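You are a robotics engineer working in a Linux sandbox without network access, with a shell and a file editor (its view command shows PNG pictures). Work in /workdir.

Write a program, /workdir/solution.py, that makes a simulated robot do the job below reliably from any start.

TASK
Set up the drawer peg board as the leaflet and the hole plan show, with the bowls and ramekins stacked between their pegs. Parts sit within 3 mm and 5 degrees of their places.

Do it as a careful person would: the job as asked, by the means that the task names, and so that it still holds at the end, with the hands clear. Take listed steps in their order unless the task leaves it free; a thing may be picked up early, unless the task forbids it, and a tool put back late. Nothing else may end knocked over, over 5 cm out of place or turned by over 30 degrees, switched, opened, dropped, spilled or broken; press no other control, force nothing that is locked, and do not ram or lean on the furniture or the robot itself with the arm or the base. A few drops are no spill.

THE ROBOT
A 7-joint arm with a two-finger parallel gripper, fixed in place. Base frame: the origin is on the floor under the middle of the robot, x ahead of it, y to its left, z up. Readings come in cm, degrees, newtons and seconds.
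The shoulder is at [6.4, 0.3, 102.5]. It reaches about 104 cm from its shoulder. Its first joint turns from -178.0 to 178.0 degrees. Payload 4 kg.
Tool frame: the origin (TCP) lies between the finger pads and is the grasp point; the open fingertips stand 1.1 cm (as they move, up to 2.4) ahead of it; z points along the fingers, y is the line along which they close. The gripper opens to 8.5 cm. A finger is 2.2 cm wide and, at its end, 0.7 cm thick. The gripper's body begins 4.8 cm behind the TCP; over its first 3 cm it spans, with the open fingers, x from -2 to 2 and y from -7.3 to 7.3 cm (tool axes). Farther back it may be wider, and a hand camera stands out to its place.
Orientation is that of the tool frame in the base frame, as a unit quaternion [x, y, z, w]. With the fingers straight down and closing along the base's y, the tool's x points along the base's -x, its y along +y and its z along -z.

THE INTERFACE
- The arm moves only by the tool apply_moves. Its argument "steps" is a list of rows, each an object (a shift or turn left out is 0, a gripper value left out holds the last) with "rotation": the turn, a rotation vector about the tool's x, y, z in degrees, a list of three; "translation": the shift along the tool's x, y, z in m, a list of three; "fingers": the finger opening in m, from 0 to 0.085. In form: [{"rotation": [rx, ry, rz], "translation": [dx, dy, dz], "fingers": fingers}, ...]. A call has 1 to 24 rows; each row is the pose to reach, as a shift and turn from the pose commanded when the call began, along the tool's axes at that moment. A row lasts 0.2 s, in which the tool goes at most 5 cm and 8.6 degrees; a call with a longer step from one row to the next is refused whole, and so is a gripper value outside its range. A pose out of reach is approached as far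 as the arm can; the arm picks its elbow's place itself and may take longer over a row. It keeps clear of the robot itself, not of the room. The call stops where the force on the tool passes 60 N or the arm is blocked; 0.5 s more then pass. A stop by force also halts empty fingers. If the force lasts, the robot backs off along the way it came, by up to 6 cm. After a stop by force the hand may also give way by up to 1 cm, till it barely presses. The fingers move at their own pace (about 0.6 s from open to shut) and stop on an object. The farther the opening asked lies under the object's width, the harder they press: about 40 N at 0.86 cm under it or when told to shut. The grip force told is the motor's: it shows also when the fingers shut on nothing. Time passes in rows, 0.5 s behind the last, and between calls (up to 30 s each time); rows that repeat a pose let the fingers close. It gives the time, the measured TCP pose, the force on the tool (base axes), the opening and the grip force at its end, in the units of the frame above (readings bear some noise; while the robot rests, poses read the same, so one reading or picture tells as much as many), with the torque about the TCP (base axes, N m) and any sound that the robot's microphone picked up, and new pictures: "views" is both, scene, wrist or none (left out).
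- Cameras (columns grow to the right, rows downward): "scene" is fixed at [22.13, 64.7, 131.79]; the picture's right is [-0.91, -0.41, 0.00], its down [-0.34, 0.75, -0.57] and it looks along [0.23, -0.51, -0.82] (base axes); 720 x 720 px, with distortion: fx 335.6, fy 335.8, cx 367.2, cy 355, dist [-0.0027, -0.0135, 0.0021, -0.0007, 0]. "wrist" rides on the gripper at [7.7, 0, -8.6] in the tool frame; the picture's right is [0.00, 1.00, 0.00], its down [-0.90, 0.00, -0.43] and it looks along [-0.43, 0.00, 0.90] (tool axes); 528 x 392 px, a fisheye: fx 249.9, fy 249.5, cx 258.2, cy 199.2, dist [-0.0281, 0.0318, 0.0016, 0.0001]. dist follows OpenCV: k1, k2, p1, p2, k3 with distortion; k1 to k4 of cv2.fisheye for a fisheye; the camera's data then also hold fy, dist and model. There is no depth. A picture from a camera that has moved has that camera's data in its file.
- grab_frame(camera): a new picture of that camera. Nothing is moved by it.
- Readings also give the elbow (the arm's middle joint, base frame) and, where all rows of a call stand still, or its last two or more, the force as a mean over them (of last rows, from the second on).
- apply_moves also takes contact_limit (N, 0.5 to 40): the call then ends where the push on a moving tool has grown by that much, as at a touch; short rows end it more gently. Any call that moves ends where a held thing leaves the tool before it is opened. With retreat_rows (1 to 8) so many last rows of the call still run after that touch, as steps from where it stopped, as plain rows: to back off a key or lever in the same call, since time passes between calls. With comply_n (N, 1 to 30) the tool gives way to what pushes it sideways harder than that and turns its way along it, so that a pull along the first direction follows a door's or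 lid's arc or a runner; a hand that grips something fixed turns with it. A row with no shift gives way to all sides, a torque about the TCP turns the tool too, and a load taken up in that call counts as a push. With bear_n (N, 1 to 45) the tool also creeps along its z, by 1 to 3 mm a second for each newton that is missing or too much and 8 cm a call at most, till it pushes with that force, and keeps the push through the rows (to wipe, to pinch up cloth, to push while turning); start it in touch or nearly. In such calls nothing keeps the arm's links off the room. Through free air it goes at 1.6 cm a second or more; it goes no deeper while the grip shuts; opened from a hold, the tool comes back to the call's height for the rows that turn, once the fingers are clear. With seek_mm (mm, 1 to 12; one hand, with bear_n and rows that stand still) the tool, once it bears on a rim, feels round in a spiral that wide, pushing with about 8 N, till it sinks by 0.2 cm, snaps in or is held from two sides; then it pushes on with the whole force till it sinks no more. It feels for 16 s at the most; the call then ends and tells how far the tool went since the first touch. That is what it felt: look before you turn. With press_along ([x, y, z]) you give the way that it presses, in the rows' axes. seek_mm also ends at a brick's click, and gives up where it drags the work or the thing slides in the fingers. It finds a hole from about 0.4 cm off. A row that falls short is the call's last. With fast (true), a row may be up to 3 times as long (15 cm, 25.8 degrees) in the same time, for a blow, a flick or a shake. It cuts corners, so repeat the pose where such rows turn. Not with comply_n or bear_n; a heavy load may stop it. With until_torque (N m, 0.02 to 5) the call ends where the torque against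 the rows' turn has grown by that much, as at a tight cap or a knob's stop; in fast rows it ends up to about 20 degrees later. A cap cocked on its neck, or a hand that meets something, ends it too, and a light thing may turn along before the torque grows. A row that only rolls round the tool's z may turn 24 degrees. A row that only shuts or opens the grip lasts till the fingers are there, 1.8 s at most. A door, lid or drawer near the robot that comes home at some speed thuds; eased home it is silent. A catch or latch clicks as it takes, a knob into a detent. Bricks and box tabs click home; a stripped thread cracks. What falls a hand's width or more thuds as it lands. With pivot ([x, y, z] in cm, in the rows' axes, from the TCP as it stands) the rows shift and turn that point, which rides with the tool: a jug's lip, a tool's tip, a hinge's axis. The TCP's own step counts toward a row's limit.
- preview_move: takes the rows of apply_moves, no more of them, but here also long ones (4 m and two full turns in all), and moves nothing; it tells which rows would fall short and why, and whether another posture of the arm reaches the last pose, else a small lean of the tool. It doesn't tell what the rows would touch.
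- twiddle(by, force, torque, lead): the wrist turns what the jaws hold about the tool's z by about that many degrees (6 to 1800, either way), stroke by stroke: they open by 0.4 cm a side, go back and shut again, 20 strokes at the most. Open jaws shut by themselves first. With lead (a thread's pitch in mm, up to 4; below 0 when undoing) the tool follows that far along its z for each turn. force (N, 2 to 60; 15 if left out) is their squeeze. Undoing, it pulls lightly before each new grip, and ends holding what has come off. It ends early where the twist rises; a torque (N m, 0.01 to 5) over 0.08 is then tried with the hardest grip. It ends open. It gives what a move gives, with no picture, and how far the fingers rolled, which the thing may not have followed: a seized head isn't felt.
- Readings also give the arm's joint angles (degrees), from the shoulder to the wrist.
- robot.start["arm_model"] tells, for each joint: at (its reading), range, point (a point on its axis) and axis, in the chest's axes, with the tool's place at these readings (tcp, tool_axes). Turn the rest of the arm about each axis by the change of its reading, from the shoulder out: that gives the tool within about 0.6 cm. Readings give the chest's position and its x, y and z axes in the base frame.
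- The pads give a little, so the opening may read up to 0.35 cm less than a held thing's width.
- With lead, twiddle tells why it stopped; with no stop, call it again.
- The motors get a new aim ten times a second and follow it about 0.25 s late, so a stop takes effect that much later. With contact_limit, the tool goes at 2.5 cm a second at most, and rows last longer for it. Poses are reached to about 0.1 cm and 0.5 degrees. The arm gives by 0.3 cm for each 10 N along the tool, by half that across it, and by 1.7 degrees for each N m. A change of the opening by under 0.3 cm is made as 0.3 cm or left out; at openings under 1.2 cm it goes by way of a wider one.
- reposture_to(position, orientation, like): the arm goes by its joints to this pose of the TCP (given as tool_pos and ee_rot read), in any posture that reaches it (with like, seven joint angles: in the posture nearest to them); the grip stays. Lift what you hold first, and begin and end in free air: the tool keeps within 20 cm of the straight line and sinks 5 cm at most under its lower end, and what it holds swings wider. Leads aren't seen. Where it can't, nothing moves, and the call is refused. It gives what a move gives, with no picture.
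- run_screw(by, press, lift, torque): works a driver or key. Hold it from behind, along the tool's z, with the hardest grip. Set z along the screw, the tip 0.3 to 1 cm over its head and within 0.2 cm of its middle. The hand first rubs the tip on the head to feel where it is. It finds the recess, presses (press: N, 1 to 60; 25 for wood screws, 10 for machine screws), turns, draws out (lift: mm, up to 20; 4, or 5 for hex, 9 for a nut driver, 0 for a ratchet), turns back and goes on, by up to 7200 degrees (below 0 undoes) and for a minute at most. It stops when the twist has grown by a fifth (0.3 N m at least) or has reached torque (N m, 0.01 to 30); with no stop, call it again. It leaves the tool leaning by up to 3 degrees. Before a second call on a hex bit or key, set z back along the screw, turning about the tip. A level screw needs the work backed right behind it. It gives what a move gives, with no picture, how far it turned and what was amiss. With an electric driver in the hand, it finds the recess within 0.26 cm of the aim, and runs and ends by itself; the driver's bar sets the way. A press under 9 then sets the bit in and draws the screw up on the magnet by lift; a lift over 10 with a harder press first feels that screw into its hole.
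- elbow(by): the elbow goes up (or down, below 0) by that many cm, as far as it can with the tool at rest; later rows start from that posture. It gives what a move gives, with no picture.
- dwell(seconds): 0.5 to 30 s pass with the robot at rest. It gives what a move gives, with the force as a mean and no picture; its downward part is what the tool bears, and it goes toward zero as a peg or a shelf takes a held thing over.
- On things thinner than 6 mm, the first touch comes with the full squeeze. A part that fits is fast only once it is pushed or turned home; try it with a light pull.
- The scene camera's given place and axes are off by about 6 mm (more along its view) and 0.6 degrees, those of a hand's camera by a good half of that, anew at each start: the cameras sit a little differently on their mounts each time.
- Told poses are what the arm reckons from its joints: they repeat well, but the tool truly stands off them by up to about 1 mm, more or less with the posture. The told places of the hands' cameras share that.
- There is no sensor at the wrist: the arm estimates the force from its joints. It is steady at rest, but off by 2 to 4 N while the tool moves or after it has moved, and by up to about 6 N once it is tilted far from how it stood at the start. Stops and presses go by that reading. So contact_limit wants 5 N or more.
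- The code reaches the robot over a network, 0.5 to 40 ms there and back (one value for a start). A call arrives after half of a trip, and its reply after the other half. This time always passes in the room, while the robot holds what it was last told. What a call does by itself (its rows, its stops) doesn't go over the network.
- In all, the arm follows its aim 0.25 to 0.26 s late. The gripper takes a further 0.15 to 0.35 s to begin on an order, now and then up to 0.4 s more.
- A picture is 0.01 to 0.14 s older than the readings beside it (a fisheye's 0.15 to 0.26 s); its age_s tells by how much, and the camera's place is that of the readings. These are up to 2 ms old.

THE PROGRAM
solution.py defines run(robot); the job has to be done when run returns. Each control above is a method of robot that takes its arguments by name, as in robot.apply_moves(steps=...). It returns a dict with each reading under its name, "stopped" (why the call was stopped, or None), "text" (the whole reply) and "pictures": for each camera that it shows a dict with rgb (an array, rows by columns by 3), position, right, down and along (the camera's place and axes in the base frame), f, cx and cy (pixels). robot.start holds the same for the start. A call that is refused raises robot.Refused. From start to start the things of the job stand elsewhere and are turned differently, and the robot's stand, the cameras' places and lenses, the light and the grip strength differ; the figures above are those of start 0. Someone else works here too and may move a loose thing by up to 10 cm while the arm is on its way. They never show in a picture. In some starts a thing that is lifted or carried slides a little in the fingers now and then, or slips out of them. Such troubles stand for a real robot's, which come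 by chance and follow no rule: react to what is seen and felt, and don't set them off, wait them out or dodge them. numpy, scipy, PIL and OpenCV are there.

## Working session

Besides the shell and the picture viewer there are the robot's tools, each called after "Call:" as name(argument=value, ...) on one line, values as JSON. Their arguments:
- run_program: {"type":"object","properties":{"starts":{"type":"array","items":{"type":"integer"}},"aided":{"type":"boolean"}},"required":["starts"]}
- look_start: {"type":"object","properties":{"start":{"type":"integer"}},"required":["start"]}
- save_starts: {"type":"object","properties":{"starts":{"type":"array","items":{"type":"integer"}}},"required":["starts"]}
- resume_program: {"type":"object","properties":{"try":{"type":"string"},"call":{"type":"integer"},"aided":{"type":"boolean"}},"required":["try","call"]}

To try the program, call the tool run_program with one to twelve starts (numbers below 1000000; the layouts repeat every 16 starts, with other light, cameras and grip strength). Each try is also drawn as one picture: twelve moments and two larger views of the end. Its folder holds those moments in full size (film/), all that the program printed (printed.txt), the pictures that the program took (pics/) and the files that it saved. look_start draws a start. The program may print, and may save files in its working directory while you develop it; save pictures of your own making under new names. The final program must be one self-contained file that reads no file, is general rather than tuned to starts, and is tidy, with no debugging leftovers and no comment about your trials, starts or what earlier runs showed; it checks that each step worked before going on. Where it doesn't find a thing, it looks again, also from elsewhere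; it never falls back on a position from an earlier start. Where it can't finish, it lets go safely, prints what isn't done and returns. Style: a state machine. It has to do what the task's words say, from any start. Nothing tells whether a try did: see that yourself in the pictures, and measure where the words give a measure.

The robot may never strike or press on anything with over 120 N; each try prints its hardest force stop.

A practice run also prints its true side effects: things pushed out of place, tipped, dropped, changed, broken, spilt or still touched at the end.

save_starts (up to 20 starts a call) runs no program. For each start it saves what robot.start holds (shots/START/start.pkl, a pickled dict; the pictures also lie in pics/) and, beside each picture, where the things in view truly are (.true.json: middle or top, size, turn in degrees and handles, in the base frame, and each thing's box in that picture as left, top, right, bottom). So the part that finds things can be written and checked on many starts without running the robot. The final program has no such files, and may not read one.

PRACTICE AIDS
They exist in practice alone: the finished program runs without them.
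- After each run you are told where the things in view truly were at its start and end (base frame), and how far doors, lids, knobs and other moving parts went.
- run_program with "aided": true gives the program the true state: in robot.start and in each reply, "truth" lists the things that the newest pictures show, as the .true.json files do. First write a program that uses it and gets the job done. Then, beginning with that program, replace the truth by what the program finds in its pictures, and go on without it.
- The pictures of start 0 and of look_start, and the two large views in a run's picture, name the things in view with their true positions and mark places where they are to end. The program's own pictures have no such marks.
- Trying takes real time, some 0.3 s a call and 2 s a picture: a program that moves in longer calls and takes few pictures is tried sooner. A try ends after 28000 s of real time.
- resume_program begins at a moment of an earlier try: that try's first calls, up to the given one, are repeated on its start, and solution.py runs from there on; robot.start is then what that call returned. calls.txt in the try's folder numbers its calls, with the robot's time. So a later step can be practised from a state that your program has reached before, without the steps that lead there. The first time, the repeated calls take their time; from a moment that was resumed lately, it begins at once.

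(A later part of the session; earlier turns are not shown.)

```bash
cd /workdir && ls && wc -l src/*.py && ls runs | tail -20 && cat src/80_job.py
```

```text
build.sh
data
dev
old
pics
runs
shots
solution.py
src
start0
tmp
   183 src/10_geometry.py
   117 src/20_board.py
    54 src/25_hand.py
    46 src/30_colour.py
   205 src/35_parts.py
    81 src/40_find.py
    24 src/45_stereo.py
   125 src/48_survey.py
   133 src/50_arm.py
   143 src/60_room.py
   286 src/70_plan.py
   672 src/80_job.py
  2069 total
024_start2
025_start210
026_start2
027_start210
028_start2
029_start0
029_start11
029_start14
029_start3
029_start5
029_start7
030_start11
031_start11
032_start11
033_start1
033_start12
033_start2
033_start4
033_start6
033_start8


class State(Enum):
    FIND_BOARD = auto()
    CALIBRATE = auto()
    SURVEY = auto()
    CHOOSE = auto()
    EXAMINE = auto()
    APPROACH = auto()
    RAKE = auto()
    GRASP = auto()
    CARRY = auto()
    LOCATE = auto()
    PROBE = auto()
    INSERT = auto()
    SET_DOWN = auto()
    RELEASE = auto()
    CHECK_PEG = auto()
    CHECK_DISH = auto()
    NUDGE = auto()
    RECOVER = auto()
    GIVE_UP = auto()
    LET_GO = auto()
    PARK = auto()
    DONE = auto()


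HELD_OPENING = {PEG: (1.5, 2.4), BLUE: (0.2, 0.66), TEAL: (0.2, 0.66), RAMEKIN: (4.8, 5.9)}
CALIBRATION_STOPS = [((0, -3, 22), 0, 20, 0), ((4, -3, 14), 90, 0, 0), ((0, -3, 14), 0, 0, 25), ((-4, -3, 14), -90, 0, 0),
                     ((0, -3, 14), 0, 0, -25), ((-26, -10, 23), 0, 10, 0), ((24, -10, 23), 0, 10, 0)]
SURVEY_STOPS = [(-11, -15, 0), (-38, -17, 10), (-33, -6, 30), (0, -4, 35), (31, -6, 30), (33, -12, 10), (11, -15, 0)]
SEARCH_STOPS = [(16, -9), (10, 1), (4, -10), (-4, 0), (-10, -10), (-17, -2)]
PECKS = 0.13 * np.array([(0, 0), (0, 0), (0, 0), (1, 0), (-1, 0), (0, 1), (0, -1), (2, 0), (-2, 0)])
MOST_SETBACKS = 40
MOST_MISSES = {PEG: len(PECKS), BLUE: 3, TEAL: 3, RAMEKIN: 3}
MOST_NUDGES = 4
NEST_DROP = 0.5
NUDGE_FROM = 0.15


class Job:
    """The state machine. Each state is the method of its name, and returns the next state."""

    def __init__(self, robot):
        self.robot = robot
        self.arm = Arm(robot)
        self.room = self.planner = None
        self.mount, self.grey = np.zeros(6), np.ones(3)
        self.slot = self.goal = self.part = self.held = self.stance = None
        self.examined, self.close_views = [], []
        self.checked, self.nudges = {}, Counter()
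        self.report = []  # dbg
        self.surveyed = self.trusted = self.probed = self.located = False
        self.surveys = self.fruitless = self.setbacks = self.misses = 0

    def run(self):
        state = State.FIND_BOARD
        while state is not State.DONE:
            self.robot.tag = state.name; dbg("##", state.name, (self.slot[0].name, self.slot[1]) if self.slot else "")  # dbg
            try:
                state = getattr(self, state.name.lower())()
            except (Halted, self.robot.Refused) as trouble:
                say("   halted:", trouble)  # dbg
                after = {State.GIVE_UP: State.LET_GO, State.LET_GO: State.PARK, State.PARK: State.DONE}
                state = after.get(state) or self.setback(State.RECOVER)

    def setback(self, state):
        """Counts a step that did not work, and gives up when there have been too many."""
        self.setbacks += 1
        say("   setback", self.robot.tag, self.slot and (self.slot[0].name, self.slot[1]), "->", state.name, "call", len(self.robot.log) - 1)  # dbg
        return state if self.setbacks <= MOST_SETBACKS else State.GIVE_UP

    def missed(self, state):
        """Counts a failed attempt with the part in hand; after too many, that part is laid aside."""
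        self.misses += 1
        return self.setback(state)

    # Looking and moving

    def view(self):
        arm = self.arm
        return paint(mask_hand(View(arm.reply["pictures"]["wrist"], self.mount), arm.position, arm.axes, arm.opening), self.grey)

    def home(self):
        outward = self.arm.azimuth(self.room.board.centre)
        return np.array([*(self.arm.shoulder + 42 * turn("z", outward)[:, 0])[:2], self.room.table + 32]), hand_axes(outward)

    def straighten(self):
        """Goes to the home pose, in the posture with the elbow up."""
        arm, (position, axes) = self.arm, self.home()
        path = self.planner.path(position, axes, self.held)
        if arm.can_follow(path):
            arm.go(*path)
        elif arm.aim[2] < position[2] - 4:
            inward = unit((position - arm.aim) * [1, 1, 0])
            arm.go(path[0], (np.array([*(arm.aim + 6 * inward)[:2], position[2] - 4]), arm.aim_axes))
        if arm.flipped():
            arm.go((position, axes))
            arm.unflip()
        arm.repose(position, axes)

    def travel(self, position, axes):
        """Goes to a pose clear of everything, and gives the view from there."""
        arm = self.arm
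        path = self.planner.path(position, axes, self.held)
        if arm.flipped() or not arm.can_follow(path):
            self.straighten()
            path = self.planner.path(position, axes, self.held)
            if not arm.can_follow(path):
                raise Halted("the pose is out of reach")
        arm.go(*path, picture=True)
        return self.view()

    def look_from(self, position, axes):
        self.arm.go((position, axes), picture=True)
        return self.view()

    def holds(self):
        low, high = HELD_OPENING[self.held.kind]
        return low < self.arm.opening < high

    def load(self):
        return self.held.carried(self.arm.position, self.arm.axes)

    def track_board(self, *views):
        """Measures the board anew; tells whether it is still about where it was."""
        room = self.room
        views = [without(view, room.parts() + ([self.load()] if self.held else [])) for view in views]
        sights = [(view, *measure_holes(view, room.board)) for view in views]
        holes = np.concatenate([holes for _, holes, _ in sights])
        expected = sum(view.at(view.clear, room.board.point(DOTS))[1].sum() for view in views)
        if len(holes) >= 6 and np.ptp(GRID[holes], axis=0)[:2].min() > 0:
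            _, board, misfit = fit_mount(sights, room.board, self.mount)
            dbg("   board", len(holes), expected, board.centre - room.board.centre, board.yaw - room.board.yaw, misfit)  # dbg
            if misfit > 1.0 or flat_distance(board.centre, room.board.centre) > 0.5:
                return False
            if len(holes) >= 12:
                room.board = board
        return len(holes) >= 0.3 * expected - 2

    def locate_board(self, views):
        """Finds the board again in views from above, wherever it has got to; tells whether it did."""
        room = self.room
        boards = [room.board] + [found[0] for view in views if (found := find_board(view, room.board.centre, 32, 12))]
        sights = [[(view, *measure_holes(view, board)) for view in views] for board in boards]
        counts = [sum(len(holes) for _, holes, _ in seen) for seen in sights]
        best = 0 if max(counts) <= counts[0] + len(views) else int(np.argmax(counts))
        if counts[best] < 15:
            return False
        _, room.board, misfit = fit_mount(sights[best], boards[best], self.mount)
        return misfit < 1.5

    def measure_peg(self, view):
        """Measures how the held peg has swung in the fingers; tells whether it could be seen.

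        A picture cannot tell a peg's slide from its swing, so the slide is left to the touch of the pin.
        """
        arm, load = self.arm, self.load()
        grip = arm.position + 1.2 * arm.axes[:, 2]
        swing = np.arange(-14, 14.1, 0.5)
        turns = Rotation.from_rotvec(np.radians(swing)[:, None] * arm.axes[:, 1])
        tops, ups = grip + turns.apply(load.top - grip), turns.apply(load.up)
        best = (peg_clearness(view, tops, ups) - 0.004 * np.abs(swing)).argmax()
        frame = np.column_stack([np.cross(arm.axes[:, 1], -load.up), arm.axes[:, 1], -load.up])
        fitted = fit_part([view], Part(PEG, tops[best], ups[best]), (0, 0.1, 0, 1, 3, 0), frame, grip, 0.2)
        dbg("   load", (fitted.top - load.top) @ arm.axes, np.degrees(np.cross(load.up, fitted.up)) @ arm.axes, fitted.shares, "top", fitted.top, "lean", fitted.lean, truth_near(arm.reply, fitted))  # dbg
        if fitted.share > 0.45:
            self.held = fitted.within(arm.position, arm.axes)
        return fitted.share > 0.45

    def measure_dish(self, view):
        """Measures how far the held dish has slid down between the pads. A bowl droops as it slides."""
        arm, load = self.arm, self.load()
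        view = without(view, [part for part in self.room.parts() if part.kind is load.kind])
        if load.kind is RAMEKIN:
            fitted = fit_part([view], load, (0, 0, 0.5, 0, 0, 0))
        else:
            pivot = pinch_point(self.held, -self.held.top * [0, 1, 0]) - 5.7 * unit(self.held.top * [0, 1, 0])
            fitted = fit_part([view], load, (0, 0, 0, 2, 0, 0), arm.axes, arm.position + arm.axes @ pivot)
        dbg("   load", (fitted.top - load.top), fitted.shares, "top", fitted.top, "lean", fitted.lean, truth_near(arm.reply, fitted))  # dbg
        if fitted.share > 0.4 and fitted.top[2] < load.top[2] - 0.15:
            say("   slid", self.slot[0].name, round(load.top[2] - fitted.top[2], 2), len(self.robot.log) - 1)  # dbg
            self.held = fitted.within(arm.position, arm.axes)

    def find_again(self, view):
        """The chosen part as this view shows it, near where it was; or None."""
        part, axes = self.part, self.room.board.axes
        if part.lean > 10:
            self.close_views.append(view)
            fitted = fit_fallen([without(v, self.others()) for v in self.close_views], part, self.room)
            return fitted if fitted.shares[-1].mean() > 0.4 else None
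        if part.kind is PEG:
            guesses = standing_pegs(view, part.top, axes, (1.7, 1.7))
        else:
            guesses = [fit_part([view], Part(part.kind, part.top), LEVEL)]
            if guesses[0].share < 0.6:
                others = [other for other in self.others() if other.kind is part.kind]
                guesses = [dish for dish in upright_dishes(view, part.kind, part.top, axes, (12, 12))
                           if all(flat_distance(dish.top, other.top) > part.kind.radius for other in others)]
        guesses = [guess for guess in guesses if guess.share > 0.55]
        return min(guesses, key=lambda guess: flat_distance(guess.top, part.top), default=None)

    def others(self):
        return [part for part in self.room.parts() if part is not self.part]

    def update_part(self, part):
        self.room.loose = [other for other in self.room.loose if other is not self.part] + [part]
        if any(other is self.part for other in self.examined):
            self.examined.append(part)
        self.part = part

    def destination(self, part):
        """The place for which this part is wanted now; None if it is only in the way."""
        return self.room.place_of(*self.slot) if part.kind is self.slot[0] else None

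    def plan_grasp(self):
        """A grasp of the chosen part that leads to its place, or else to a rest from which that can be reached."""
        place = self.destination(self.part)
        grasp = place and self.planner.direct(self.part, place)
        if grasp:
            return grasp
        for goal, grasp in product((place, None), self.planner.grasps(self.part, direct=False)[:3]):
            if self.planner.relay(self.part.within(grasp.position, grasp.axes), grasp.axes, goal, self.part):
                return grasp
        return None

    def push_pin(self, spot, force):
        """Brings the held peg's pin over a spot on the board and pushes it down; tells how deep it got."""
        arm, tip = self.arm, self.held.foot - PIN * self.held.up
        touched = arm.bring(tip, spot + 1.0 * UP, 8)
        for height in (0.4, 0.25):
            touched = touched or arm.bring(tip, spot + height * UP, 8, 0.15)
            if flat_distance(arm.position + arm.axes @ tip, spot) < 0.06:
                break
        before = arm.position + arm.axes @ tip - spot  # dbg
        if not touched:
            arm.feel((spot[2] - PIN - 0.35 - (arm.position + arm.axes @ tip)[2]) * UP, force, 0.15)
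        dbg("   insert from", before, "depth", spot[2] - (arm.position + arm.axes @ tip)[2], touched)  # dbg
        return spot[2] - (arm.position + arm.axes @ tip)[2]

    def draw_pin(self, depth):
        """Lifts the pin off the solid board. The depth at which it met the board tells how the peg has slid."""
        self.held = Part(PEG, self.held.top + min(depth - 0.03, 0.25) * self.held.up, self.held.up)
        self.arm.shift(2.5 * UP, step=1.0)

    # States

    def find_board(self):
        """Finds the board in the scene camera, if need be with the arm out of the way, or in the hand's camera."""
        arm = self.arm
        ahead = np.array([40.0, 20.0, arm.shoulder[2] - 27])
        arm.shift(max(6.0, arm.shoulder[2] + 4 - arm.aim[2]) * UP)
        for outward in (None, -20, 20, 60, 90):
            if outward is None:
                pictures = self.robot.grab_frame(camera="scene")["pictures"]
            else:
                arm.repose(arm.shoulder + turn("z", outward) @ [44, 0, 6], hand_axes(outward, 25))
                arm.go((arm.aim, arm.aim_axes), picture=True)
                pictures = {**self.robot.grab_frame(camera="scene")["pictures"], **arm.reply["pictures"]}
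            for picture in pictures.values():
                found = find_board(View(picture), ahead, 75)
                if found:
                    self.room = Room(found[0])
                    camera = arm.reply.get("pictures", {}).get("wrist") or self.robot.grab_frame(camera="wrist")["pictures"]["wrist"]
                    self.planner = Planner(arm, self.room, (camera["position"] - arm.position) @ arm.axes)
                    return State.CALIBRATE
        return State.GIVE_UP

    def calibrate(self):
        """Looks at the board's holes from many sides, to learn how the hand's camera really sits."""
        arm, board = self.arm, self.room.board
        arm.fingers = WIDE
        arm.repose(*self.home())
        views, most = [], 0
        for local, facing, pitch, roll in CALIBRATION_STOPS:
            position = board.point(local)
            axes = hand_axes(arm.azimuth(position) + facing, pitch, roll)
            while arm.joints_for(position, axes) is None and flat_distance(position, arm.shoulder) > 40:
                position = position - unit((position - arm.shoulder) * [1, 1, 0])
            views.append(self.look_from(position, axes))
            found = find_board(views[-1], board.centre, 30)
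            if found and found[1] > most:
                board, most = found
            if not most:
                return self.setback(State.FIND_BOARD)
        for _ in range(2):
            sights = [(view, *measure_holes(view, board)) for view in views]
            if sum(len(holes) >= 10 for _, holes, _ in sights) < 5:
                return self.setback(State.FIND_BOARD)
< truncated lines 335-442 >
...e, moved)  # dbg
                break
            self.stance = self.stance._replace(position=self.stance.position + moved)
            if np.linalg.norm(self.stance.position - arm.aim) < 7:
                return State.RAKE if self.stance.rake.any() else State.GRASP
            if arm.feel(self.stance.position - 3.5 * self.stance.way - arm.aim, 8):
                self.planner.failed.append(self.stance)
                break
            view = self.look_from(arm.aim, arm.aim_axes)
        arm.go((hover, self.stance.axes), step=2.0)
        return self.setback(State.CHOOSE if part else State.SURVEY)

    def rake(self):
        """Rolls a lying peg, between the open fingers, away from the step against which it lies."""
        arm, stance = self.arm, self.stance
        if any(arm.bring(np.zeros(3), stop, 7, 0.2) for stop in self.planner.raking_stops(stance)):
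            self.planner.failed.append(stance._replace(position=stance.position + stance.rake))
            arm.go((self.planner.hover(stance._replace(position=arm.aim)), stance.axes), step=2.0)
            return self.setback(State.SURVEY)
        self.update_part(Part(PEG, self.part.top + stance.rake, self.part.up))
        self.stance = stance._replace(position=stance.position + stance.rake, rake=np.zeros(3))
        say("   raked", stance.rake @ self.room.board.axes)  # dbg
        return State.GRASP

    def grasp(self):
        """Feels its way round the part, shuts the fingers, lifts it and measures how it sits."""
        arm, stance, room = self.arm, self.stance, self.room
        touched = np.linalg.norm(stance.position - arm.aim) > 4.2 and arm.feel(stance.position - 3.7 * stance.way - arm.aim, 8)
        touched = touched or arm.bring(np.zeros(3), stance.position, 8)
        if not touched or np.linalg.norm(arm.position - stance.position) < 0.35:
            self.held = centred(self.part.within(arm.position, arm.axes))
            arm.grip(0.0)
        if self.held is None or not self.holds():
            self.held = None
            self.planner.failed.append(stance)
            arm.grip(stance.opening)
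            arm.go((stance.position - 3 * stance.way, stance.axes), (self.planner.hover(stance), stance.axes))
            return self.setback(State.SURVEY)
        room.loose = [part for part in room.loose if part is not self.part]
        self.goal, self.misses, self.located, self.probed = None, 0, False, self.part.lean < 45
        self.trusted = self.part.kind is PEG or self.part.lean < 4 and self.part.foot[2] < room.board.centre[2] + 0.2
        arm.shift(1.5 * UP, step=1.0)
        arm.go((self.planner.hover(stance._replace(position=arm.aim), self.held), arm.aim_axes))
        return State.CARRY

    def carry(self):
        """Takes the part above its place. One that cannot go there as it is held is taken above a rest instead."""
        arm, room, planner = self.arm, self.room, self.planner
        place = self.destination(self.held)
        self.goal, self.stance = None, place and planner.placing(self.held, place, arm.aim_axes)
        if not self.stance or not self.trusted or self.misses >= MOST_MISSES[place.kind]:
            self.goal = place and planner.relay(self.held, arm.aim_axes, place) or planner.relay(self.held, arm.aim_axes, None)
        if not self.stance and not self.goal:
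            self.goal = self.part
        if self.goal:
            self.stance = planner.placing(self.held, self.goal, arm.aim_axes)
            say("   relay to", room.board.local(self.goal.middle))  # dbg
        if not self.stance:
            return State.GIVE_UP
        view = self.travel(planner.hover(self.stance, self.held), self.stance.axes)
        if self.goal is None and not self.track_board(view) and not self.located:
            return self.setback(State.LOCATE)
        if self.held.kind is PEG:
            self.measure_peg(view)
            return State.SET_DOWN if self.goal else State.INSERT if self.probed else State.PROBE
        self.measure_dish(view)
        if self.trusted and self.goal is None and self.held.kind in BOWLS and pinch_depth(self.held) < PINCH_DEPTH - 0.5:
            self.trusted = False
            return self.setback(State.CARRY)
        return State.SET_DOWN

    def locate(self):
        """With a part in hand: looks for the board from above, when it did not show where it was."""
        room = self.room
        views = [without(self.travel(*self.planner.vantage(room.board.point([u, -10, 36]), 0)), [self.load()]) for u in (-8, 8)]
        self.located = self.locate_board(views)
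        return State.CARRY if self.located else self.setback(State.LOCATE)

    def probe(self):
        """Taps a peg that has lain on the solid board beside its hole; the height tells whether the pin is at that end."""
        arm, room = self.arm, self.room
        stance = self.planner.stance_for(self.held, room.place_of(*self.slot), arm.aim_axes)
        cloud = np.concatenate([self.planner.hand(arm.opening), self.held.surface()]) @ stance.axes.T + stance.position + PIN * UP
        spot = room.board.hole(self.slot[1]) + max(circle(UP, 8), key=lambda way: room.clearance(cloud + way))
        arm.go((arm.aim, stance.axes))
        depth = self.push_pin(spot, 7)
        say("   probed", round(depth, 2))  # dbg
        self.probed = True
        if depth < PIN / 2:
            self.draw_pin(depth)
            return State.INSERT
        self.held = self.held.inverted()
        arm.go((self.planner.hover(stance, self.held), stance.axes), step=2.0)
        return self.setback(State.CARRY)

    def insert(self):
        """Looks at peg and hole from close by, lines the pin up and pushes it home."""
        arm, planner = self.arm, self.planner
        for _ in range(3):
            stance = planner.stance_for(self.held, self.room.place_of(*self.slot), arm.aim_axes)
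            if flat_distance(stance.position, arm.aim) > 1.0:
                arm.go((planner.hover(stance, self.held), stance.axes))
            view = self.look_from(stance.position + 4.2 * UP, stance.axes)
            if not self.track_board(view) and not self.located:
                arm.go((planner.hover(stance, self.held), stance.axes))
                return self.setback(State.LOCATE)
            if self.measure_peg(view) and self.load().lean < 1.5:
                break
        beside = unit(arm.axes[:, 1] * [1, 1, 0])
        depth = self.push_pin(self.room.board.hole(self.slot[1]) + PECKS[self.misses % len(PECKS)] @ [np.cross(beside, UP), beside], 10)
        if depth > PIN / 2:
            return State.RELEASE
        say("   miss depth", round(depth, 2))  # dbg
        self.draw_pin(depth)
        self.located = False
        return self.missed(State.CARRY if self.misses + 1 == MOST_MISSES[PEG] else State.INSERT)

    def set_down(self):
        """Lowers a dish on its stack, or any part on its rest, until it is borne.

        In a nest the outer finger would meet the lower bowl's lip first. There the bowl is let go a little above its
        seat, and a little beyond it, since it swings toward the hand as it sinks.
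        """
        arm, planner, held = self.arm, self.planner, self.held
        goal = self.goal or self.room.place_of(*self.slot)
        self.stance = stance = planner.stance_for(held, goal, arm.aim_axes)
        lower = self.checked.get((held.kind, self.slot[1] - 1)) if self.goal is None else None
        aim = goal.top - 0.1 * UP
        if lower and held.kind in BOWLS:
            drop = max(0.15, NEST_DROP - 1.9 * (PINCH_DEPTH - pinch_depth(held)))
            aim = goal.top + drop * (UP + 0.59 * unit(stance.way * [1, 1, 0]))
        elif lower:
            aim = aim + self.misses / 2 * (lower.top - goal.top) * [1, 1, 0]
        arm.go((planner.hover(stance, held), stance.axes))
        touched = arm.bring(held.top, goal.top + 2.2 * UP, 7)
        for height in (0.9, 0.4, 0.0):
            touched = touched or arm.bring(held.top, aim + height * UP, 6, 0.15)
        gap = self.load().top - aim
        dbg("   set down at", gap @ self.room.board.axes, touched, "way", unit(stance.way * [1, 1, 1e-6]) @ self.room.board.axes)  # dbg
        if gap[2] < (0.45 if lower else 1.0) or self.misses > MOST_MISSES[held.kind] + 2:
            return State.RELEASE
        if gap[2] > 1.0:
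            self.planner.failed.append(stance)
        arm.go((planner.hover(stance, held), stance.axes), step=2.0)
        return self.missed(State.CARRY)

    def release(self):
        """Lets go and draws back."""
        arm, room, (kind, slot) = self.arm, self.room, self.slot
        part = self.goal or room.place_of(kind, slot)
        stance = self.planner.stance_for(self.held, part, arm.aim_axes)._replace(position=arm.position)
        self.held = None
        arm.grip(stance.opening)
        arm.shift(-3 * stance.way, step=1.2)
        if self.goal:
            room.loose.append(part)
        elif kind is PEG:
            room.seated.add(slot)
        else:
            room.stacked[kind] += 1
        hover = self.planner.hover(stance)
        arm.go((np.array([*hover[:2], max(hover[2], part.top[2] + 5.5)]), arm.aim_axes), picture=kind is PEG)
        if self.goal:
            return self.setback(State.SURVEY if self.misses else State.CHOOSE)
        return State.CHECK_PEG if kind is PEG else State.CHECK_DISH

    def check_peg(self):
        """Makes sure that the peg stands upright and all the way down in its hole."""
        place = self.room.place_of(*self.slot)
        seen = fit_part([self.view()], place, (0.3, 0.3, 0.3, 1, 1, 0))
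        dbg("   placed", self.slot[1], (seen.top - place.top) @ self.room.board.axes, seen.lean, seen.shares.mean(0), truth_near(self.arm.reply, seen))  # dbg
        if seen.share < 0.5 or np.linalg.norm(seen.top - place.top) > 0.5:
            return self.setback(State.SURVEY)
        return State.CHOOSE

    def check_dish(self):
        """Measures the top dish of a stack from two sides. It is nudged if a little off, and taken again if cocked."""
        room, (kind, level) = self.room, self.slot
        above = np.array([*room.place_of(kind, level).top[:2], room.ceiling() + 14.5])
        views = [self.travel(*self.planner.vantage(above, 15, aside)) for aside in (-5, 5)]
        self.track_board(*views)
        place = room.place_of(kind, level)
        taller = [part for part in room.parts() if part.top[2] > place.top[2] + 1.0]
        seen = fit_part([without(view, taller) for view in views], place, (0.7, 0.7, 0.5, 0, 0, 0))
        dbg("   placed", level, (seen.top - place.top) @ room.board.axes, seen.shares.mean(0), truth_near(self.arm.reply, seen))  # dbg
        self.report.append(f"{kind.name[0]}{level}:" + ",".join(f"{100 * x:.0f}" for x in (seen.top - place.top) @ room.board.axes))  # dbg
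        if seen.share < 0.5 and not self.surveyed or abs(seen.top[2] - place.top[2]) > 0.8 and not self.surveyed:
            return self.setback(State.SURVEY)
        off = flat_distance(seen.top, place.top)
        if seen.share < 0.5 or seen.top[2] - place.top[2] > 0.25 or off > 0.8:
            room.stacked[kind] -= 1
            room.loose.append(seen)
            return self.setback(State.CHOOSE)
        self.part = Part(kind, [*seen.top[:2], place.top[2]])
        if off > (0.26 if kind is RAMEKIN and level else NUDGE_FROM) and self.nudges[self.slot] < MOST_NUDGES:
            return State.NUDGE
        self.checked[self.slot] = self.part
        return State.CHOOSE

    def nudge(self):
        """Pushes the top dish of a stack toward its place, with one pad against the rim."""
        arm = self.arm
        self.nudges[self.slot] += 1
        plan = self.planner.nudge(self.part, self.room.place_of(*self.slot), 0.05 * (self.nudges[self.slot] - 1))
        if plan is None:
            self.nudges[self.slot] = MOST_NUDGES
            return self.setback(State.CHECK_DISH)
        self.stance, push = plan
        arm.fingers = self.stance.opening
        self.travel(self.planner.hover(self.stance), self.stance.axes)
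        tcp = np.zeros(3)
        touched = arm.bring(tcp, self.stance.position + 1.0 * UP, 7) or arm.bring(tcp, self.stance.position, 7, 0.25)
        for _ in range(3):
            short = (self.stance.position + push - arm.position) @ unit(push)
            if not touched and short > 0.03:
                touched = arm.feel(0.85 * short * unit(push), 7, 0.08)
        dbg("   nudged", push @ self.room.board.axes, "short", (self.stance.position + push - arm.position) @ unit(push), touched)  # dbg
        arm.go((self.stance.position, self.stance.axes), (self.planner.hover(self.stance), self.stance.axes), step=1.5)
        if touched:
            self.planner.failed.append(self.stance)
        return State.CHECK_DISH

    def recover(self):
        """After a move that was cut short: rises, and goes on with the part in hand or with a new survey."""
        arm = self.arm
        if self.room is None:
            return State.FIND_BOARD
        slipped = self.held and not self.holds()
        if slipped:
            self.held = None
        elif self.stance:
            self.planner.failed.append(self.stance)
        self.stance = None
        here = Stance(arm.aim, arm.aim_axes, max(arm.opening, 0.0), -UP)
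        arm.go((self.planner.hover(here, self.held), arm.aim_axes), step=2.0)
        if not slipped:
            self.straighten()
        if self.held:
            self.misses += 1
            return State.CARRY
        return State.SURVEY if self.surveys else State.CALIBRATE

    def give_up(self):
        """Takes what the hand still holds above a free spot."""
        if not self.held or not self.holds():
            self.held = None
            return State.PARK
        rest = self.planner.relay(self.held, self.arm.aim_axes, None)
        if rest:
            stance = self.planner.placing(self.held, rest, self.arm.aim_axes)
            self.travel(self.planner.hover(stance, self.held), stance.axes)
        return State.LET_GO

    def let_go(self):
        """Lowers the held part until something bears it, and opens the fingers."""
        arm = self.arm
        arm.feel((self.room.table - self.load().surface()[:, 2].min()) * UP, 6)
        arm.grip(LET_GO[self.held.kind])
        self.held = None
        arm.shift(10 * UP, step=2.0)
        return State.PARK

    def park(self):
        """Takes the hand out of the way and tells how the job stands."""
        if self.room is None:
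            print("Not done: the peg board was not found.")
            return State.DONE
        for k in range(0, len(self.report), 10): say(*self.report[k:k + 10])  # dbg
        undone = [f"peg in {slot}" if kind is PEG else f"{kind.name} {slot + 1}" for kind, slot in self.room.missing()]
        print("Not done: " + ", ".join(undone) + "." if undone else "The peg board is set up.")
        self.arm.go(*self.planner.path(*self.home(), self.held))
        return State.DONE


def run(robot):
    Job(robot).run()
```

```bash
cd /workdir && cat src/60_room.py src/70_plan.py
```

```text
PEG_HOLES = "A1 C1 A4 C4 C5 C7 E5 E7 A8 B7 B9 C8".split()
STACKS = {BLUE: (2, (-10.0, -4.0)), TEAL: (3, (4.0, 4.0)), RAMEKIN: (3, (12.0, -4.0))}
BOARD_THICKNESS = 1.5


def ground_gap(height):
    """A height over flat ground, which is well known and so counts as a little more."""
    return height + np.clip(2 * height, 0.0, 0.5)


class Slab(NamedTuple):
    """A flat block on the table, by the middle of its top."""
    centre: np.ndarray
    axes: np.ndarray
    half_size: tuple

    def beside(self, points):
        """How far the points are outside its plan; below zero inside."""
        return (np.abs((points - self.centre) @ self.axes[:, :2]) - self.half_size).max(-1)

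    def distance(self, points):
        return np.maximum(self.beside(points), points[..., 2] - self.centre[2])

    def gap(self, points):
        return np.maximum(self.beside(points), ground_gap(points[..., 2] - self.centre[2])).min()


class Room:
    """What is known of the table: the board, the parts on it and beside it, the rack, and all else."""

    def __init__(self, board):
        self.board = board
        self.seated = set()
        self.stacked = dict.fromkeys(STACKS, 0)
        self.loose = []
        self.rack = self.clutter = self.ground = self.airspace = self.backdrop = None
        self.raster = plane_points(board.point([0, -3, 0.25]), np.eye(3), (58, 58), 3)
        self.phantoms = []

    @property
    def table(self):
        return self.board.centre[2] - BOARD_THICKNESS

    def plate(self):
        return Slab(self.board.point([0, -0.25, 0]), self.board.axes, (18.5, 10.75))

    def slabs(self):
        return [self.plate()] + ([self.rack] if self.rack else [])

    def on_board(self, part):
        return self.plate().beside(part.middle) < 0

    def peg_at(self, hole):
        return Part(PEG, self.board.hole(hole) + PEG.height * UP)

    def dish_at(self, kind, level):
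        return Part(kind, self.board.point([*STACKS[kind][1], kind.height + level * kind.step]))

    def parts(self):
        return ([self.peg_at(hole) for hole in self.seated] + self.loose
                + [self.dish_at(kind, level) for kind, count in self.stacked.items() for level in range(count)])

    def ceiling(self):
        """The height above which the way is free."""
        return max([self.board.centre[2] + PEG.height] + [part.surface()[:, 2].max() for part in self.parts()])

    def missing(self):
        """What is still to do, in the leaflet's order: the kind, and its hole or its level in the stack."""
        return ([(PEG, hole) for hole in PEG_HOLES if hole not in self.seated]
                + [(kind, level) for kind, (count, _) in STACKS.items() for level in range(self.stacked[kind], count)])

    def place_of(self, kind, slot):
        return self.peg_at(slot) if kind is PEG else self.dish_at(kind, slot)

    def clutter_gap(self, points):
        """The least gap between these points and the things that are no part of the job, up to 6 cm."""
        return 6.0 if self.clutter is None else min(6.0, self.clutter.query(points, distance_upper_bound=6)[0].min())

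    def clearance(self, points, ignored=()):
        """The least gap between these points and anything known."""
        points = points[points[:, 2] < self.table + 30]
        if not len(points):
            return 9.0
        gaps = [ground_gap(points[:, 2].min() - self.table)] + [slab.gap(points) for slab in self.slabs()]
        gaps.append(self.clutter_gap(points) - 1.0)
        low = points[points[:, 2] < self.board.centre[2] + 13]
        for part in self.parts() if len(low) else ():
            near = low[np.abs(low[:, :2] - part.middle[:2]).max(1) < 9]
            if len(near) and not any(part is other or np.allclose(part.top, other.top) for other in ignored):
                gaps.append(part.distance(near).min())
        return float(min(gaps))

    def note_rack(self, pegs):
        tops = np.array([peg.top for peg in pegs])
        axes = turn("z", heading(np.linalg.svd(tops - tops.mean(0))[2][0]))
        along = (tops - tops.mean(0)) @ axes[:, 0]
        centre = tops.mean(0) + axes[:, 0] * (along.max() + along.min()) / 2 - PEG.height * UP
        self.rack = Slab(centre, axes, (np.ptp(along) / 2 + 2.5, 2.2))

    def note_clutter(self, points):
        """Keeps those raised points that belong to no known part, with all that lies below them."""
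        for slab in self.slabs():
            points = points[slab.beside(points) > 2.0]
        for part in self.parts():
            margin = np.where(points[:, 2] < self.table + 5.0, 2.5, 1.0)
            points = points[np.hypot(*(points - part.middle)[:, :2].T) > part.kind.radius + margin]
        points = points[cKDTree(points).query_ball_point(points, 2.5, return_length=True) >= 3]
        columns = np.concatenate([points - drop * UP for drop in (0, 2, 4, 6)])
        self.clutter = cKDTree(columns[columns[:, 2] > self.table + 0.5]) if len(points) else None

    def note_bounds(self, shoulder):
        """The table is known as far as things stand on it; beyond them there may be its edge, or a wall."""
        points = [part.middle[:2] for part in self.loose]
        points += [(slab.centre + slab.axes @ [a * slab.half_size[0], b * slab.half_size[1], 0])[:2]
                   for slab in self.slabs() for a in (-1, 1) for b in (-1, 1)]
        self.ground, self.airspace = ConvexHull(points), ConvexHull(points + [shoulder[:2]])

    def free_spots(self, radius, flare):
        """Spots on the table or the board with this much room round them, the roomiest first.

        The outer `flare` of that room may lie over the edge of the board or the rack.
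        """
        spots = plane_points(self.board.centre, self.board.axes, (45, 30), 1).reshape(-1, 3)
        spots = spots[beyond(self.ground, spots) < 0]
        plate = self.plate().beside(spots)
        spots[plate > 0, 2] = self.table
        room = [np.abs(plate) + flare] + [slab.beside(spots) + flare for slab in self.slabs()[1:]]
        room += [part.distance(spots * [1, 1, 0] + part.top[2] * UP) for part in self.parts()]
        if self.clutter is not None:
            room.append(self.clutter.query(spots + 2 * UP)[0] - 2.0)
        room, chosen = np.min(room, axis=0), []
        while len(chosen) < 40 and room.max() > radius:
            chosen.append(spots[room.argmax()])
            room[np.linalg.norm(spots - chosen[-1], axis=1) < 2.4] = 0.0
        return chosen

    def covering(self):
        """Loose dishes under whose rims a fallen peg has rolled."""
        pegs = [part.surface() for part in self.loose if part.kind is PEG and part.lean > 45]
        return [dish for dish in self.loose if dish.kind is not PEG
                and any(np.hypot(*(peg - dish.top)[:, :2].T).min() < dish.kind.radius for peg in pegs)]


class Stance(NamedTuple):
    """Where the hand takes or leaves a part, its opening there, and the way along which it comes and goes empty.

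    With a `rake`, the part is first rolled aside by so much, and the hand goes with it.
    """
    position: np.ndarray
    axes: np.ndarray
    opening: float
    way: np.ndarray
    cost: float = 0.0
    rake: np.ndarray = np.zeros(3)


BOWLS = BLUE, TEAL
PINCH_DEPTH = 0.9
SLIDE_ROOM = {PEG: PIN + 1.5, BLUE: 1.0, TEAL: 1.0, RAMEKIN: 1.0}
LET_GO = {PEG: 3.0, BLUE: 1.4, TEAL: 1.4, RAMEKIN: 6.3}


def pinch_point(bowl, side):
    """Where the middle between two fingers lies that pinch the rim on this side."""
    return bowl.top + unit(side - (side @ bowl.up) * bowl.up) * (bowl.kind.radius - 0.27)


def pinch_depth(bowl):
    """How far the fingertips reach past the rim of a held bowl, given in the tool's frame."""
    return fingertip_reach(0.5) - pinch_point(bowl, -bowl.top * [0, 1, 0])[2]


def centred(part):
    """A part, in the tool's frame, as the shutting fingers move it to their middle."""
    if part.kind in BOWLS:
        return Part(part.kind, part.top - [0, pinch_point(part, -part.top * [0, 1, 0])[1], 0], part.up)
    return Part(part.kind, part.top * [1, 0, 1], unit(part.up * [1, 0, 1]))


def bowl_grasps(bowl, outward, nested):
    """Pinches of the rim, with the fingers along the wall; shallow and narrow ones for a bowl that sits in another."""
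    tilt = righting(UP, bowl.up)
    depth, opening = (0.6, 1.3) if nested else (PINCH_DEPTH, 2.6)
    for swing in range(-120, 121, 15):
        for side in (1, -1):
            axes = tilt @ hand_axes(outward + swing + 90 * side, 0, side * WALL_SLOPE)
            lip = pinch_point(bowl, -tilt @ turn("z", outward + swing)[:, 0])
            position = lip + (depth - fingertip_reach(0.5)) * axes[:, 2]
            yield Stance(position, axes, opening, axes[:, 2], abs(swing) / 30 + 0.7 * (side < 0))


def upright_grasps(part, outward, facings):
    """Grips across the top of a standing peg or ramekin."""
    tilt = righting(UP, part.up)
    for pitch in range(0, 41, 5):
        for facing in facings:
            axes = tilt @ hand_axes(facing, pitch)
            if part.kind is PEG:
                position, opening = part.top - 0.8 * part.up, 3.4
            else:
                position, opening = part.top - 0.9 * part.up - 1.3 * axes[:, 2], 7.0
            yield Stance(position, axes, opening, -part.up, pitch / 5 + abs(wrap(facing - outward)) / 60)


def lying_grasps(peg, swings, pitches, rolls, alongs, liked, openings=(3.4, 2.7)):
    """Grips across a lying peg, so far `along` it from its top. Those nearest the `liked` pitch cost least."""
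    for swing, pitch, roll, along, opening in product(swings, pitches, rolls, alongs, openings):
        level = hand_axes(heading(-peg.up) + swing, pitch)
        axes = spin(np.radians(roll) * peg.up) @ level
        sine, cosine = np.sin(np.radians(pitch)), np.cos(np.radians(pitch))
        x = -0.6 * np.clip(pitch / 30, -1, 1)
        on_pad = np.array([x, 0.0, fingertip_reach(2.0) - (0.75 - 0.03 * abs(roll) - (1.1 - abs(x)) * abs(sine)) / cosine])
        cost = abs(pitch - liked) / 15 + abs(roll) / 6 + abs(along - 4) / 2 + 3.4 - opening
        yield Stance(peg.top - along * peg.up - axes @ on_pad, axes, opening, -UP, cost)


class Planner:
    """Chooses poses and paths that the arm reaches and that keep the hand clear of everything."""

    def __init__(self, arm, room, camera):
        self.arm, self.room, self.camera = arm, room, camera
        self.failed = []

    def hand(self, opening):
        return hand_points(round(opening, 1), tuple(self.camera))

    def overreach(self, stance):
        """How much farther than the fingers the wrist swings out of the known room, toward where a wall may be."""
        wrist, tcp = beyond(self.room.airspace, stance.position - np.outer([self.arm.hand_length, 0], stance.axes[:, 2]))
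        return max(0.0, wrist - max(tcp, 0.0))

    def rated(self, stance, ignored, least, spare):
        """The stance with the cost of its tightness and awkwardness added, or None if it will not do.

        It needs a gap of `least` to all things and some reach left; with `spare`, a little more of each.
        """
        above = stance.position - 3 * stance.way
        above = np.array([*above[:2], max(above[2], stance.position[2] + 10)])
        joints = self.arm.joints_for(stance.position, stance.axes, 2.0 + spare)
        if joints is None or self.arm.joints_for(above, stance.axes, 2.0 + spare) is None:
            return None
        failed = [other for other in self.failed if np.linalg.norm(stance.position - other.position) < 2.5]
        alike = [other for other in failed if angle_between(stance.axes, other.axes) < 12]
        if self.overreach(stance) > 7 or sum(np.linalg.norm(stance.position - other.position) < 1.0 for other in alike) > 1:
            return None
        hand = self.hand(stance.opening) @ stance.axes.T
        if self.room.clearance(hand + stance.position, ignored) < least:
            return None
        stops = [stance.position - back * stance.way for back in (0, 1.5, 3)] + [stance.position + 2 * UP, (above + stance.position) / 2]
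        swept = np.concatenate([hand + stop for stop in stops])
        gap = self.room.clearance(swept, ignored)
        if gap < least + 0.15 * spare:
            return None
        tightness = 5 * max(0.0, 0.9 - gap) + 0.5 * max(0.0, 5.0 - self.room.clutter_gap(swept))
        repeats = 2 * len(alike) + 3 * sum((stance.axes[:, 1] @ other.axes[:, 1]) ** 2 for other in failed)
        awkwardness = abs(joints[6]) / 150 + abs(joints[4]) / 60 + max(0.0, 12 - joints[5] * np.cos(np.radians(joints[4]))) / 4
        return stance._replace(cost=stance.cost + awkwardness + tightness + repeats + self.overreach(stance))

    def ranked(self, stances, ignored, least, spare=False):
        rated = (self.rated(stance, ignored, least, spare) for stance in stances)
        return sorted((stance for stance in rated if stance), key=lambda stance: stance.cost)

    def grasps(self, part, direct=True):
        room, outward = self.room, self.arm.azimuth(part.top)
        below = [other for other in room.parts() if other.kind is part.kind and flat_distance(other.top, part.top) < 1.5
                 and 0 < part.top[2] - other.top[2] < 1.6 * part.kind.step]
        if part.kind in BOWLS:
            return self.ranked(bowl_grasps(part, outward, bool(below)), [part, *below], 0.15 if below else 0.3)
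        if part.kind is PEG and part.lean > 45 and direct:
            slanted = lying_grasps(part, [0], range(35, 61, 5), [0], [1.6], 55)
            return self.ranked((stance for stance in slanted if self.overreach(stance) < 2), [part], 0.3)
        if part.kind is PEG and part.lean > 45:
            plain = lying_grasps(part, (0, 180), range(-15, 46, 15), [0], np.linspace(1.2, 6.8, 5), 0)
            tight = lying_grasps(part, (0, 180), range(-30, 61, 10), (0, -12, 12), np.linspace(0.1, 7.9, 13), 0, [2.7])
            return (self.ranked(plain, [part], 0.3) or self.raking_grasps(part, 0.3)
                    or self.ranked(tight, [part], 0.1) or self.raking_grasps(part, 0.1))
        if part.kind is RAMEKIN and flat_distance(part.top, room.dish_at(RAMEKIN, 0).top) < 1.0:
            return self.ranked(upright_grasps(part, outward, room.board.yaw + np.arange(45, 360, 90)), [part, *below], -0.4)
        return self.ranked(upright_grasps(part, outward, outward + np.arange(-120, 121, 30)), [part, *below], 0.3)

    def raking_stops(self, stance):
        """Where the hand goes, its fingertips just higher than the board, to roll a peg aside and centre it between them."""
        hand = self.hand(stance.opening) @ stance.axes.T
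        lowest = hand[self.hand(stance.opening)[:, 1] * (stance.axes[:, 1] @ stance.rake) < 0, 2].min()
        start = np.array([*stance.position[:2], self.room.board.centre[2] + 0.12 - lowest])
        play = (stance.opening / 2 - 0.7) * unit(stance.rake)
        return [start, start + stance.rake + play, start + stance.rake - play, start + stance.rake]

    def raking_grasps(self, peg, least):
        """Grips of a peg that has rolled against the side of the board or the rack, where no finger has room."""
        room, found = self.room, []
        for shift in (1.0, -1.0, 1.25, -1.25, 1.6, -1.6, 2.1, -2.1) if peg.middle[2] < room.table + 1.2 else ():
            rake = shift * unit(np.cross(UP, peg.up))
            rolled = Part(PEG, peg.top + rake, peg.up)
            if room.clearance(rolled.surface() + 0.3 * UP, [peg]) < 0.2:
                continue
            rolls = -np.sign(shift) * np.array([0, 10, 18])
            grips = lying_grasps(rolled, (0, 180), range(-30, 46, 15), rolls, np.linspace(1.2, 6.8, 5), 0, (2.7, 2.4))
            for stance in self.ranked(grips, [peg], least):
                stance = stance._replace(position=stance.position - rake, rake=rake)
                hand = self.hand(stance.opening) @ stance.axes.T
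                if room.clearance(np.concatenate([hand + stop for stop in self.raking_stops(stance)]), [peg]) > 0.15:
                    found.append(stance)
        return sorted(found, key=lambda stance: stance.cost)

    def nudge(self, dish, place, extra):
        """A stance astride the rim, from which one pad can push a dish toward its place, and that push; or None."""
        room, off, opening, gap = self.room, (dish.top - place.top) * [1, 1, 0], 2.4, 0.35
        level_axis = turn("z", self.arm.azimuth(dish.top))[:, 1]
        stances = []
        for angle, facing, slant in product(room.board.yaw + np.arange(0, 360, 7.5), (90, -90), (0, 10, 20)):
            side = turn("z", angle)[:, 0]
            if side @ unit(off) > 0.7:
                axes = spin(-np.radians(slant) * level_axis) @ hand_axes(angle + facing)
                pad = np.array([0, np.sign(facing) * opening / 2, fingertip_reach(opening) - 0.5])
                stances.append(Stance(dish.top + (dish.kind.radius + gap) * side - axes @ pad, axes, opening, -UP,
                                      12 * (1 - side @ unit(off)) + slant / 5))
        stack = [room.dish_at(dish.kind, level) for level in range(room.stacked[dish.kind])]
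        for stance in self.ranked(stances, stack, -0.2 if dish.kind is RAMEKIN else 0.3):
            side = unit(stance.axes[:, 1] * [1, 1, 0]) * np.sign(stance.axes[:, 1] @ off)
            return stance, -(gap + off @ side + extra) * side
        return None

    def stance_for(self, held, goal, axes):
        """The stance, turned as little as can be from `axes`, that puts the held part on its goal."""
        axes = righting(axes @ held.up, goal.up) @ axes
        way = axes[:, 2] if held.kind in BOWLS else -UP
        return Stance(goal.top - axes @ held.top, axes, LET_GO[held.kind], way)

    def placing(self, held, goal, axes, origin=None):
        """The best stance for putting a held part on its goal, or None. Planned ahead, the part is still at `origin`."""
        if goal.lean > 45:
            under = unit(np.cross(held.up, [0, 1, 0])) * np.copysign(1.0, held.up[0])
            level = unit(goal.up * [1, 1, 0])
            options = [np.column_stack([level, -UP, np.cross(UP, level)]) @ np.array([held.up, under, np.cross(held.up, under)])]
        else:
            axes = self.stance_for(held, goal, axes).axes
            square = self.room.board.yaw - heading(axes[:, 1])
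            options = [turn("z", square + angle) @ axes for angle in range(0, 360, 15)]
        below = [self.room.dish_at(held.kind, level) for level in range(self.room.stacked.get(held.kind, 0))]
        stances = self.ranked((self.stance_for(held, goal, option) for option in options), below + [origin] * bool(origin),
                              -0.4 if held.kind is RAMEKIN else 0.05, bool(origin))
        return stances[0] if stances else None

    def direct(self, part, goal):
        """The best grasp by which the part can go straight to its goal, or None."""
        hopeless = set()
        for grasp in self.grasps(part):
            held = part.within(grasp.position, grasp.axes)
            key = tuple(np.round(held.up, 2) + 0.0)
            if key not in hopeless and self.placing(held, goal, grasp.axes, part):
                return grasp
            hopeless.add(key)
        return None

    def rests(self, kind, lying):
        """Ways in which a part of this kind could rest somewhere else for a while."""
        for spot in self.room.free_spots(3.0 if lying else kind.radius + 1.0, kind.radius - kind.foot_radius):
            for swing in (0, -40, 40, -80, 80, -130, 130, 180) if lying else (0,):
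                up = -turn("z", self.arm.azimuth(spot) + swing)[:, 0] if lying else UP
                rest = Part(kind, spot + (kind.radius * UP + kind.height / 2 * up if lying else kind.height * UP), up)
                if not lying or all(slab.distance(rest.surface()).min() > -0.1 for slab in self.room.slabs()):
                    yield rest

    def relay(self, held, axes, goal, origin=None):
        """A rest for a held part from which it can easily go straight to its goal (if it has one), or None."""
        lying, options = held.kind is PEG, []
        for rest in self.rests(held.kind, lying):
            if goal and not lying and flat_distance(rest.top, self.arm.shoulder) > 68:
                continue
            stance = self.room.clearance(rest.surface() + UP, [origin] * bool(origin)) > 1.0 and self.placing(held, rest, axes, origin)
            grasp = stance and (self.direct(rest, goal) if goal else stance)
            if grasp:
                hindrance = 5 * (not lying and not goal and self.room.on_board(rest))
                options.append((stance.cost + grasp.cost + hindrance + 0.1 * len(options), rest))
            if len(options) == (1 if origin else 8):
                break
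        return min(options, key=lambda option: option[0])[1] if options else None

    def path(self, position, axes, held):
        """Poses that lead to this one: straight if that is clear, else over the top of everything."""
        arm, room = self.arm, self.room
        cloud = self.hand(max(arm.fingers, arm.opening))
        if held:
            cloud = np.concatenate([cloud, held.surface(), [held.foot - SLIDE_ROOM[held.kind] * UP]])
        ends = [(arm.aim, arm.aim_axes), (position, axes)]
        twists = [wrap(heading((righting(a[:, 2], -UP) @ a)[:, 0]) - arm.azimuth(p)) for p, a in ends]
        level = room.ceiling() + 1.2 - min((cloud @ a.T)[:, 2].min() for _, a in ends)
        needed = min(1.0, *(room.clearance(p + cloud @ a.T) - 0.2 for p, a in ends))
        options = [[ends[1]]] if abs(twists[1] - twists[0]) < 100 and flat_distance(arm.aim, position) < 30 else []
        for rise, pull in ((0, 0), (2, 8), (6, 16)):
            first, last = (np.array([*p[:2], max(p[2], level + rise)]) for p, _ in ends)
            middle = (first + last) / 2
            outward = unit((middle - arm.shoulder) * [1, 1, 0])
            middle += outward * (max(flat_distance(middle, arm.shoulder) - pull, 36.0) - flat_distance(middle, arm.shoulder))
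            slant = righting(-UP, unit(arm.aim_axes[:, 2] + axes[:, 2]))
            turning = [(middle, slant @ hand_axes(arm.azimuth(middle) + np.mean(twists)))]
            plain = pull == 0 and abs(twists[1] - twists[0]) < 100 and flat_distance((first + last) / 2, arm.shoulder) > 30
            options.append([(first, arm.aim_axes), *([] if plain else turning), (last, axes), ends[1]])
        best = None
        for path in options:
            poses = between([ends[0], *path], 2.5)
            gap = min(room.clearance(p + cloud @ a.T) for p, a in poses)
            if gap >= needed and all(arm.joints_for(p, a, 1.0) is not None for p, a in path[1:]):
                return path
            if len(path) > 1 and (best is None or gap > best[0] + 0.3):
                best = gap, path
        return best[1]

    def hover(self, stance, held=None):
        """The position above a stance at which the hand and its load are clear of everything."""
        cloud = self.hand(stance.opening) if held is None else np.concatenate([self.hand(stance.opening), held.surface()])
        depth = -(cloud @ stance.axes.T)[:, 2].min() + (SLIDE_ROOM[held.kind] if held else 0.0)
        above = stance.position - (0 if held else 3) * stance.way
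        return np.array([*above[:2], max(above[2], self.room.ceiling() + 1.3 + depth)])

    def vantage(self, point, pitch, aside=0.0):
        """A pose with the camera at this point, or as near to it as the arm gets."""
        axes = hand_axes(self.arm.azimuth(point), pitch)
        outward = turn("z", self.arm.azimuth(point))[:, 0]
        position = point - axes @ self.camera
        for shift in sorted(range(-40, 21, 2), key=abs):
            pose = position + shift * outward, axes
            if (self.arm.joints_for(*pose, 4.0) is not None and self.room.clearance(pose[0] + self.hand(WIDE) @ axes.T) > 2.0
                    and flat_distance(pose[0] - self.arm.hand_length * axes[:, 2], self.arm.shoulder) > 23):
                return pose[0] + aside * axes[:, 1], axes
        raise Halted("no vantage point")
```

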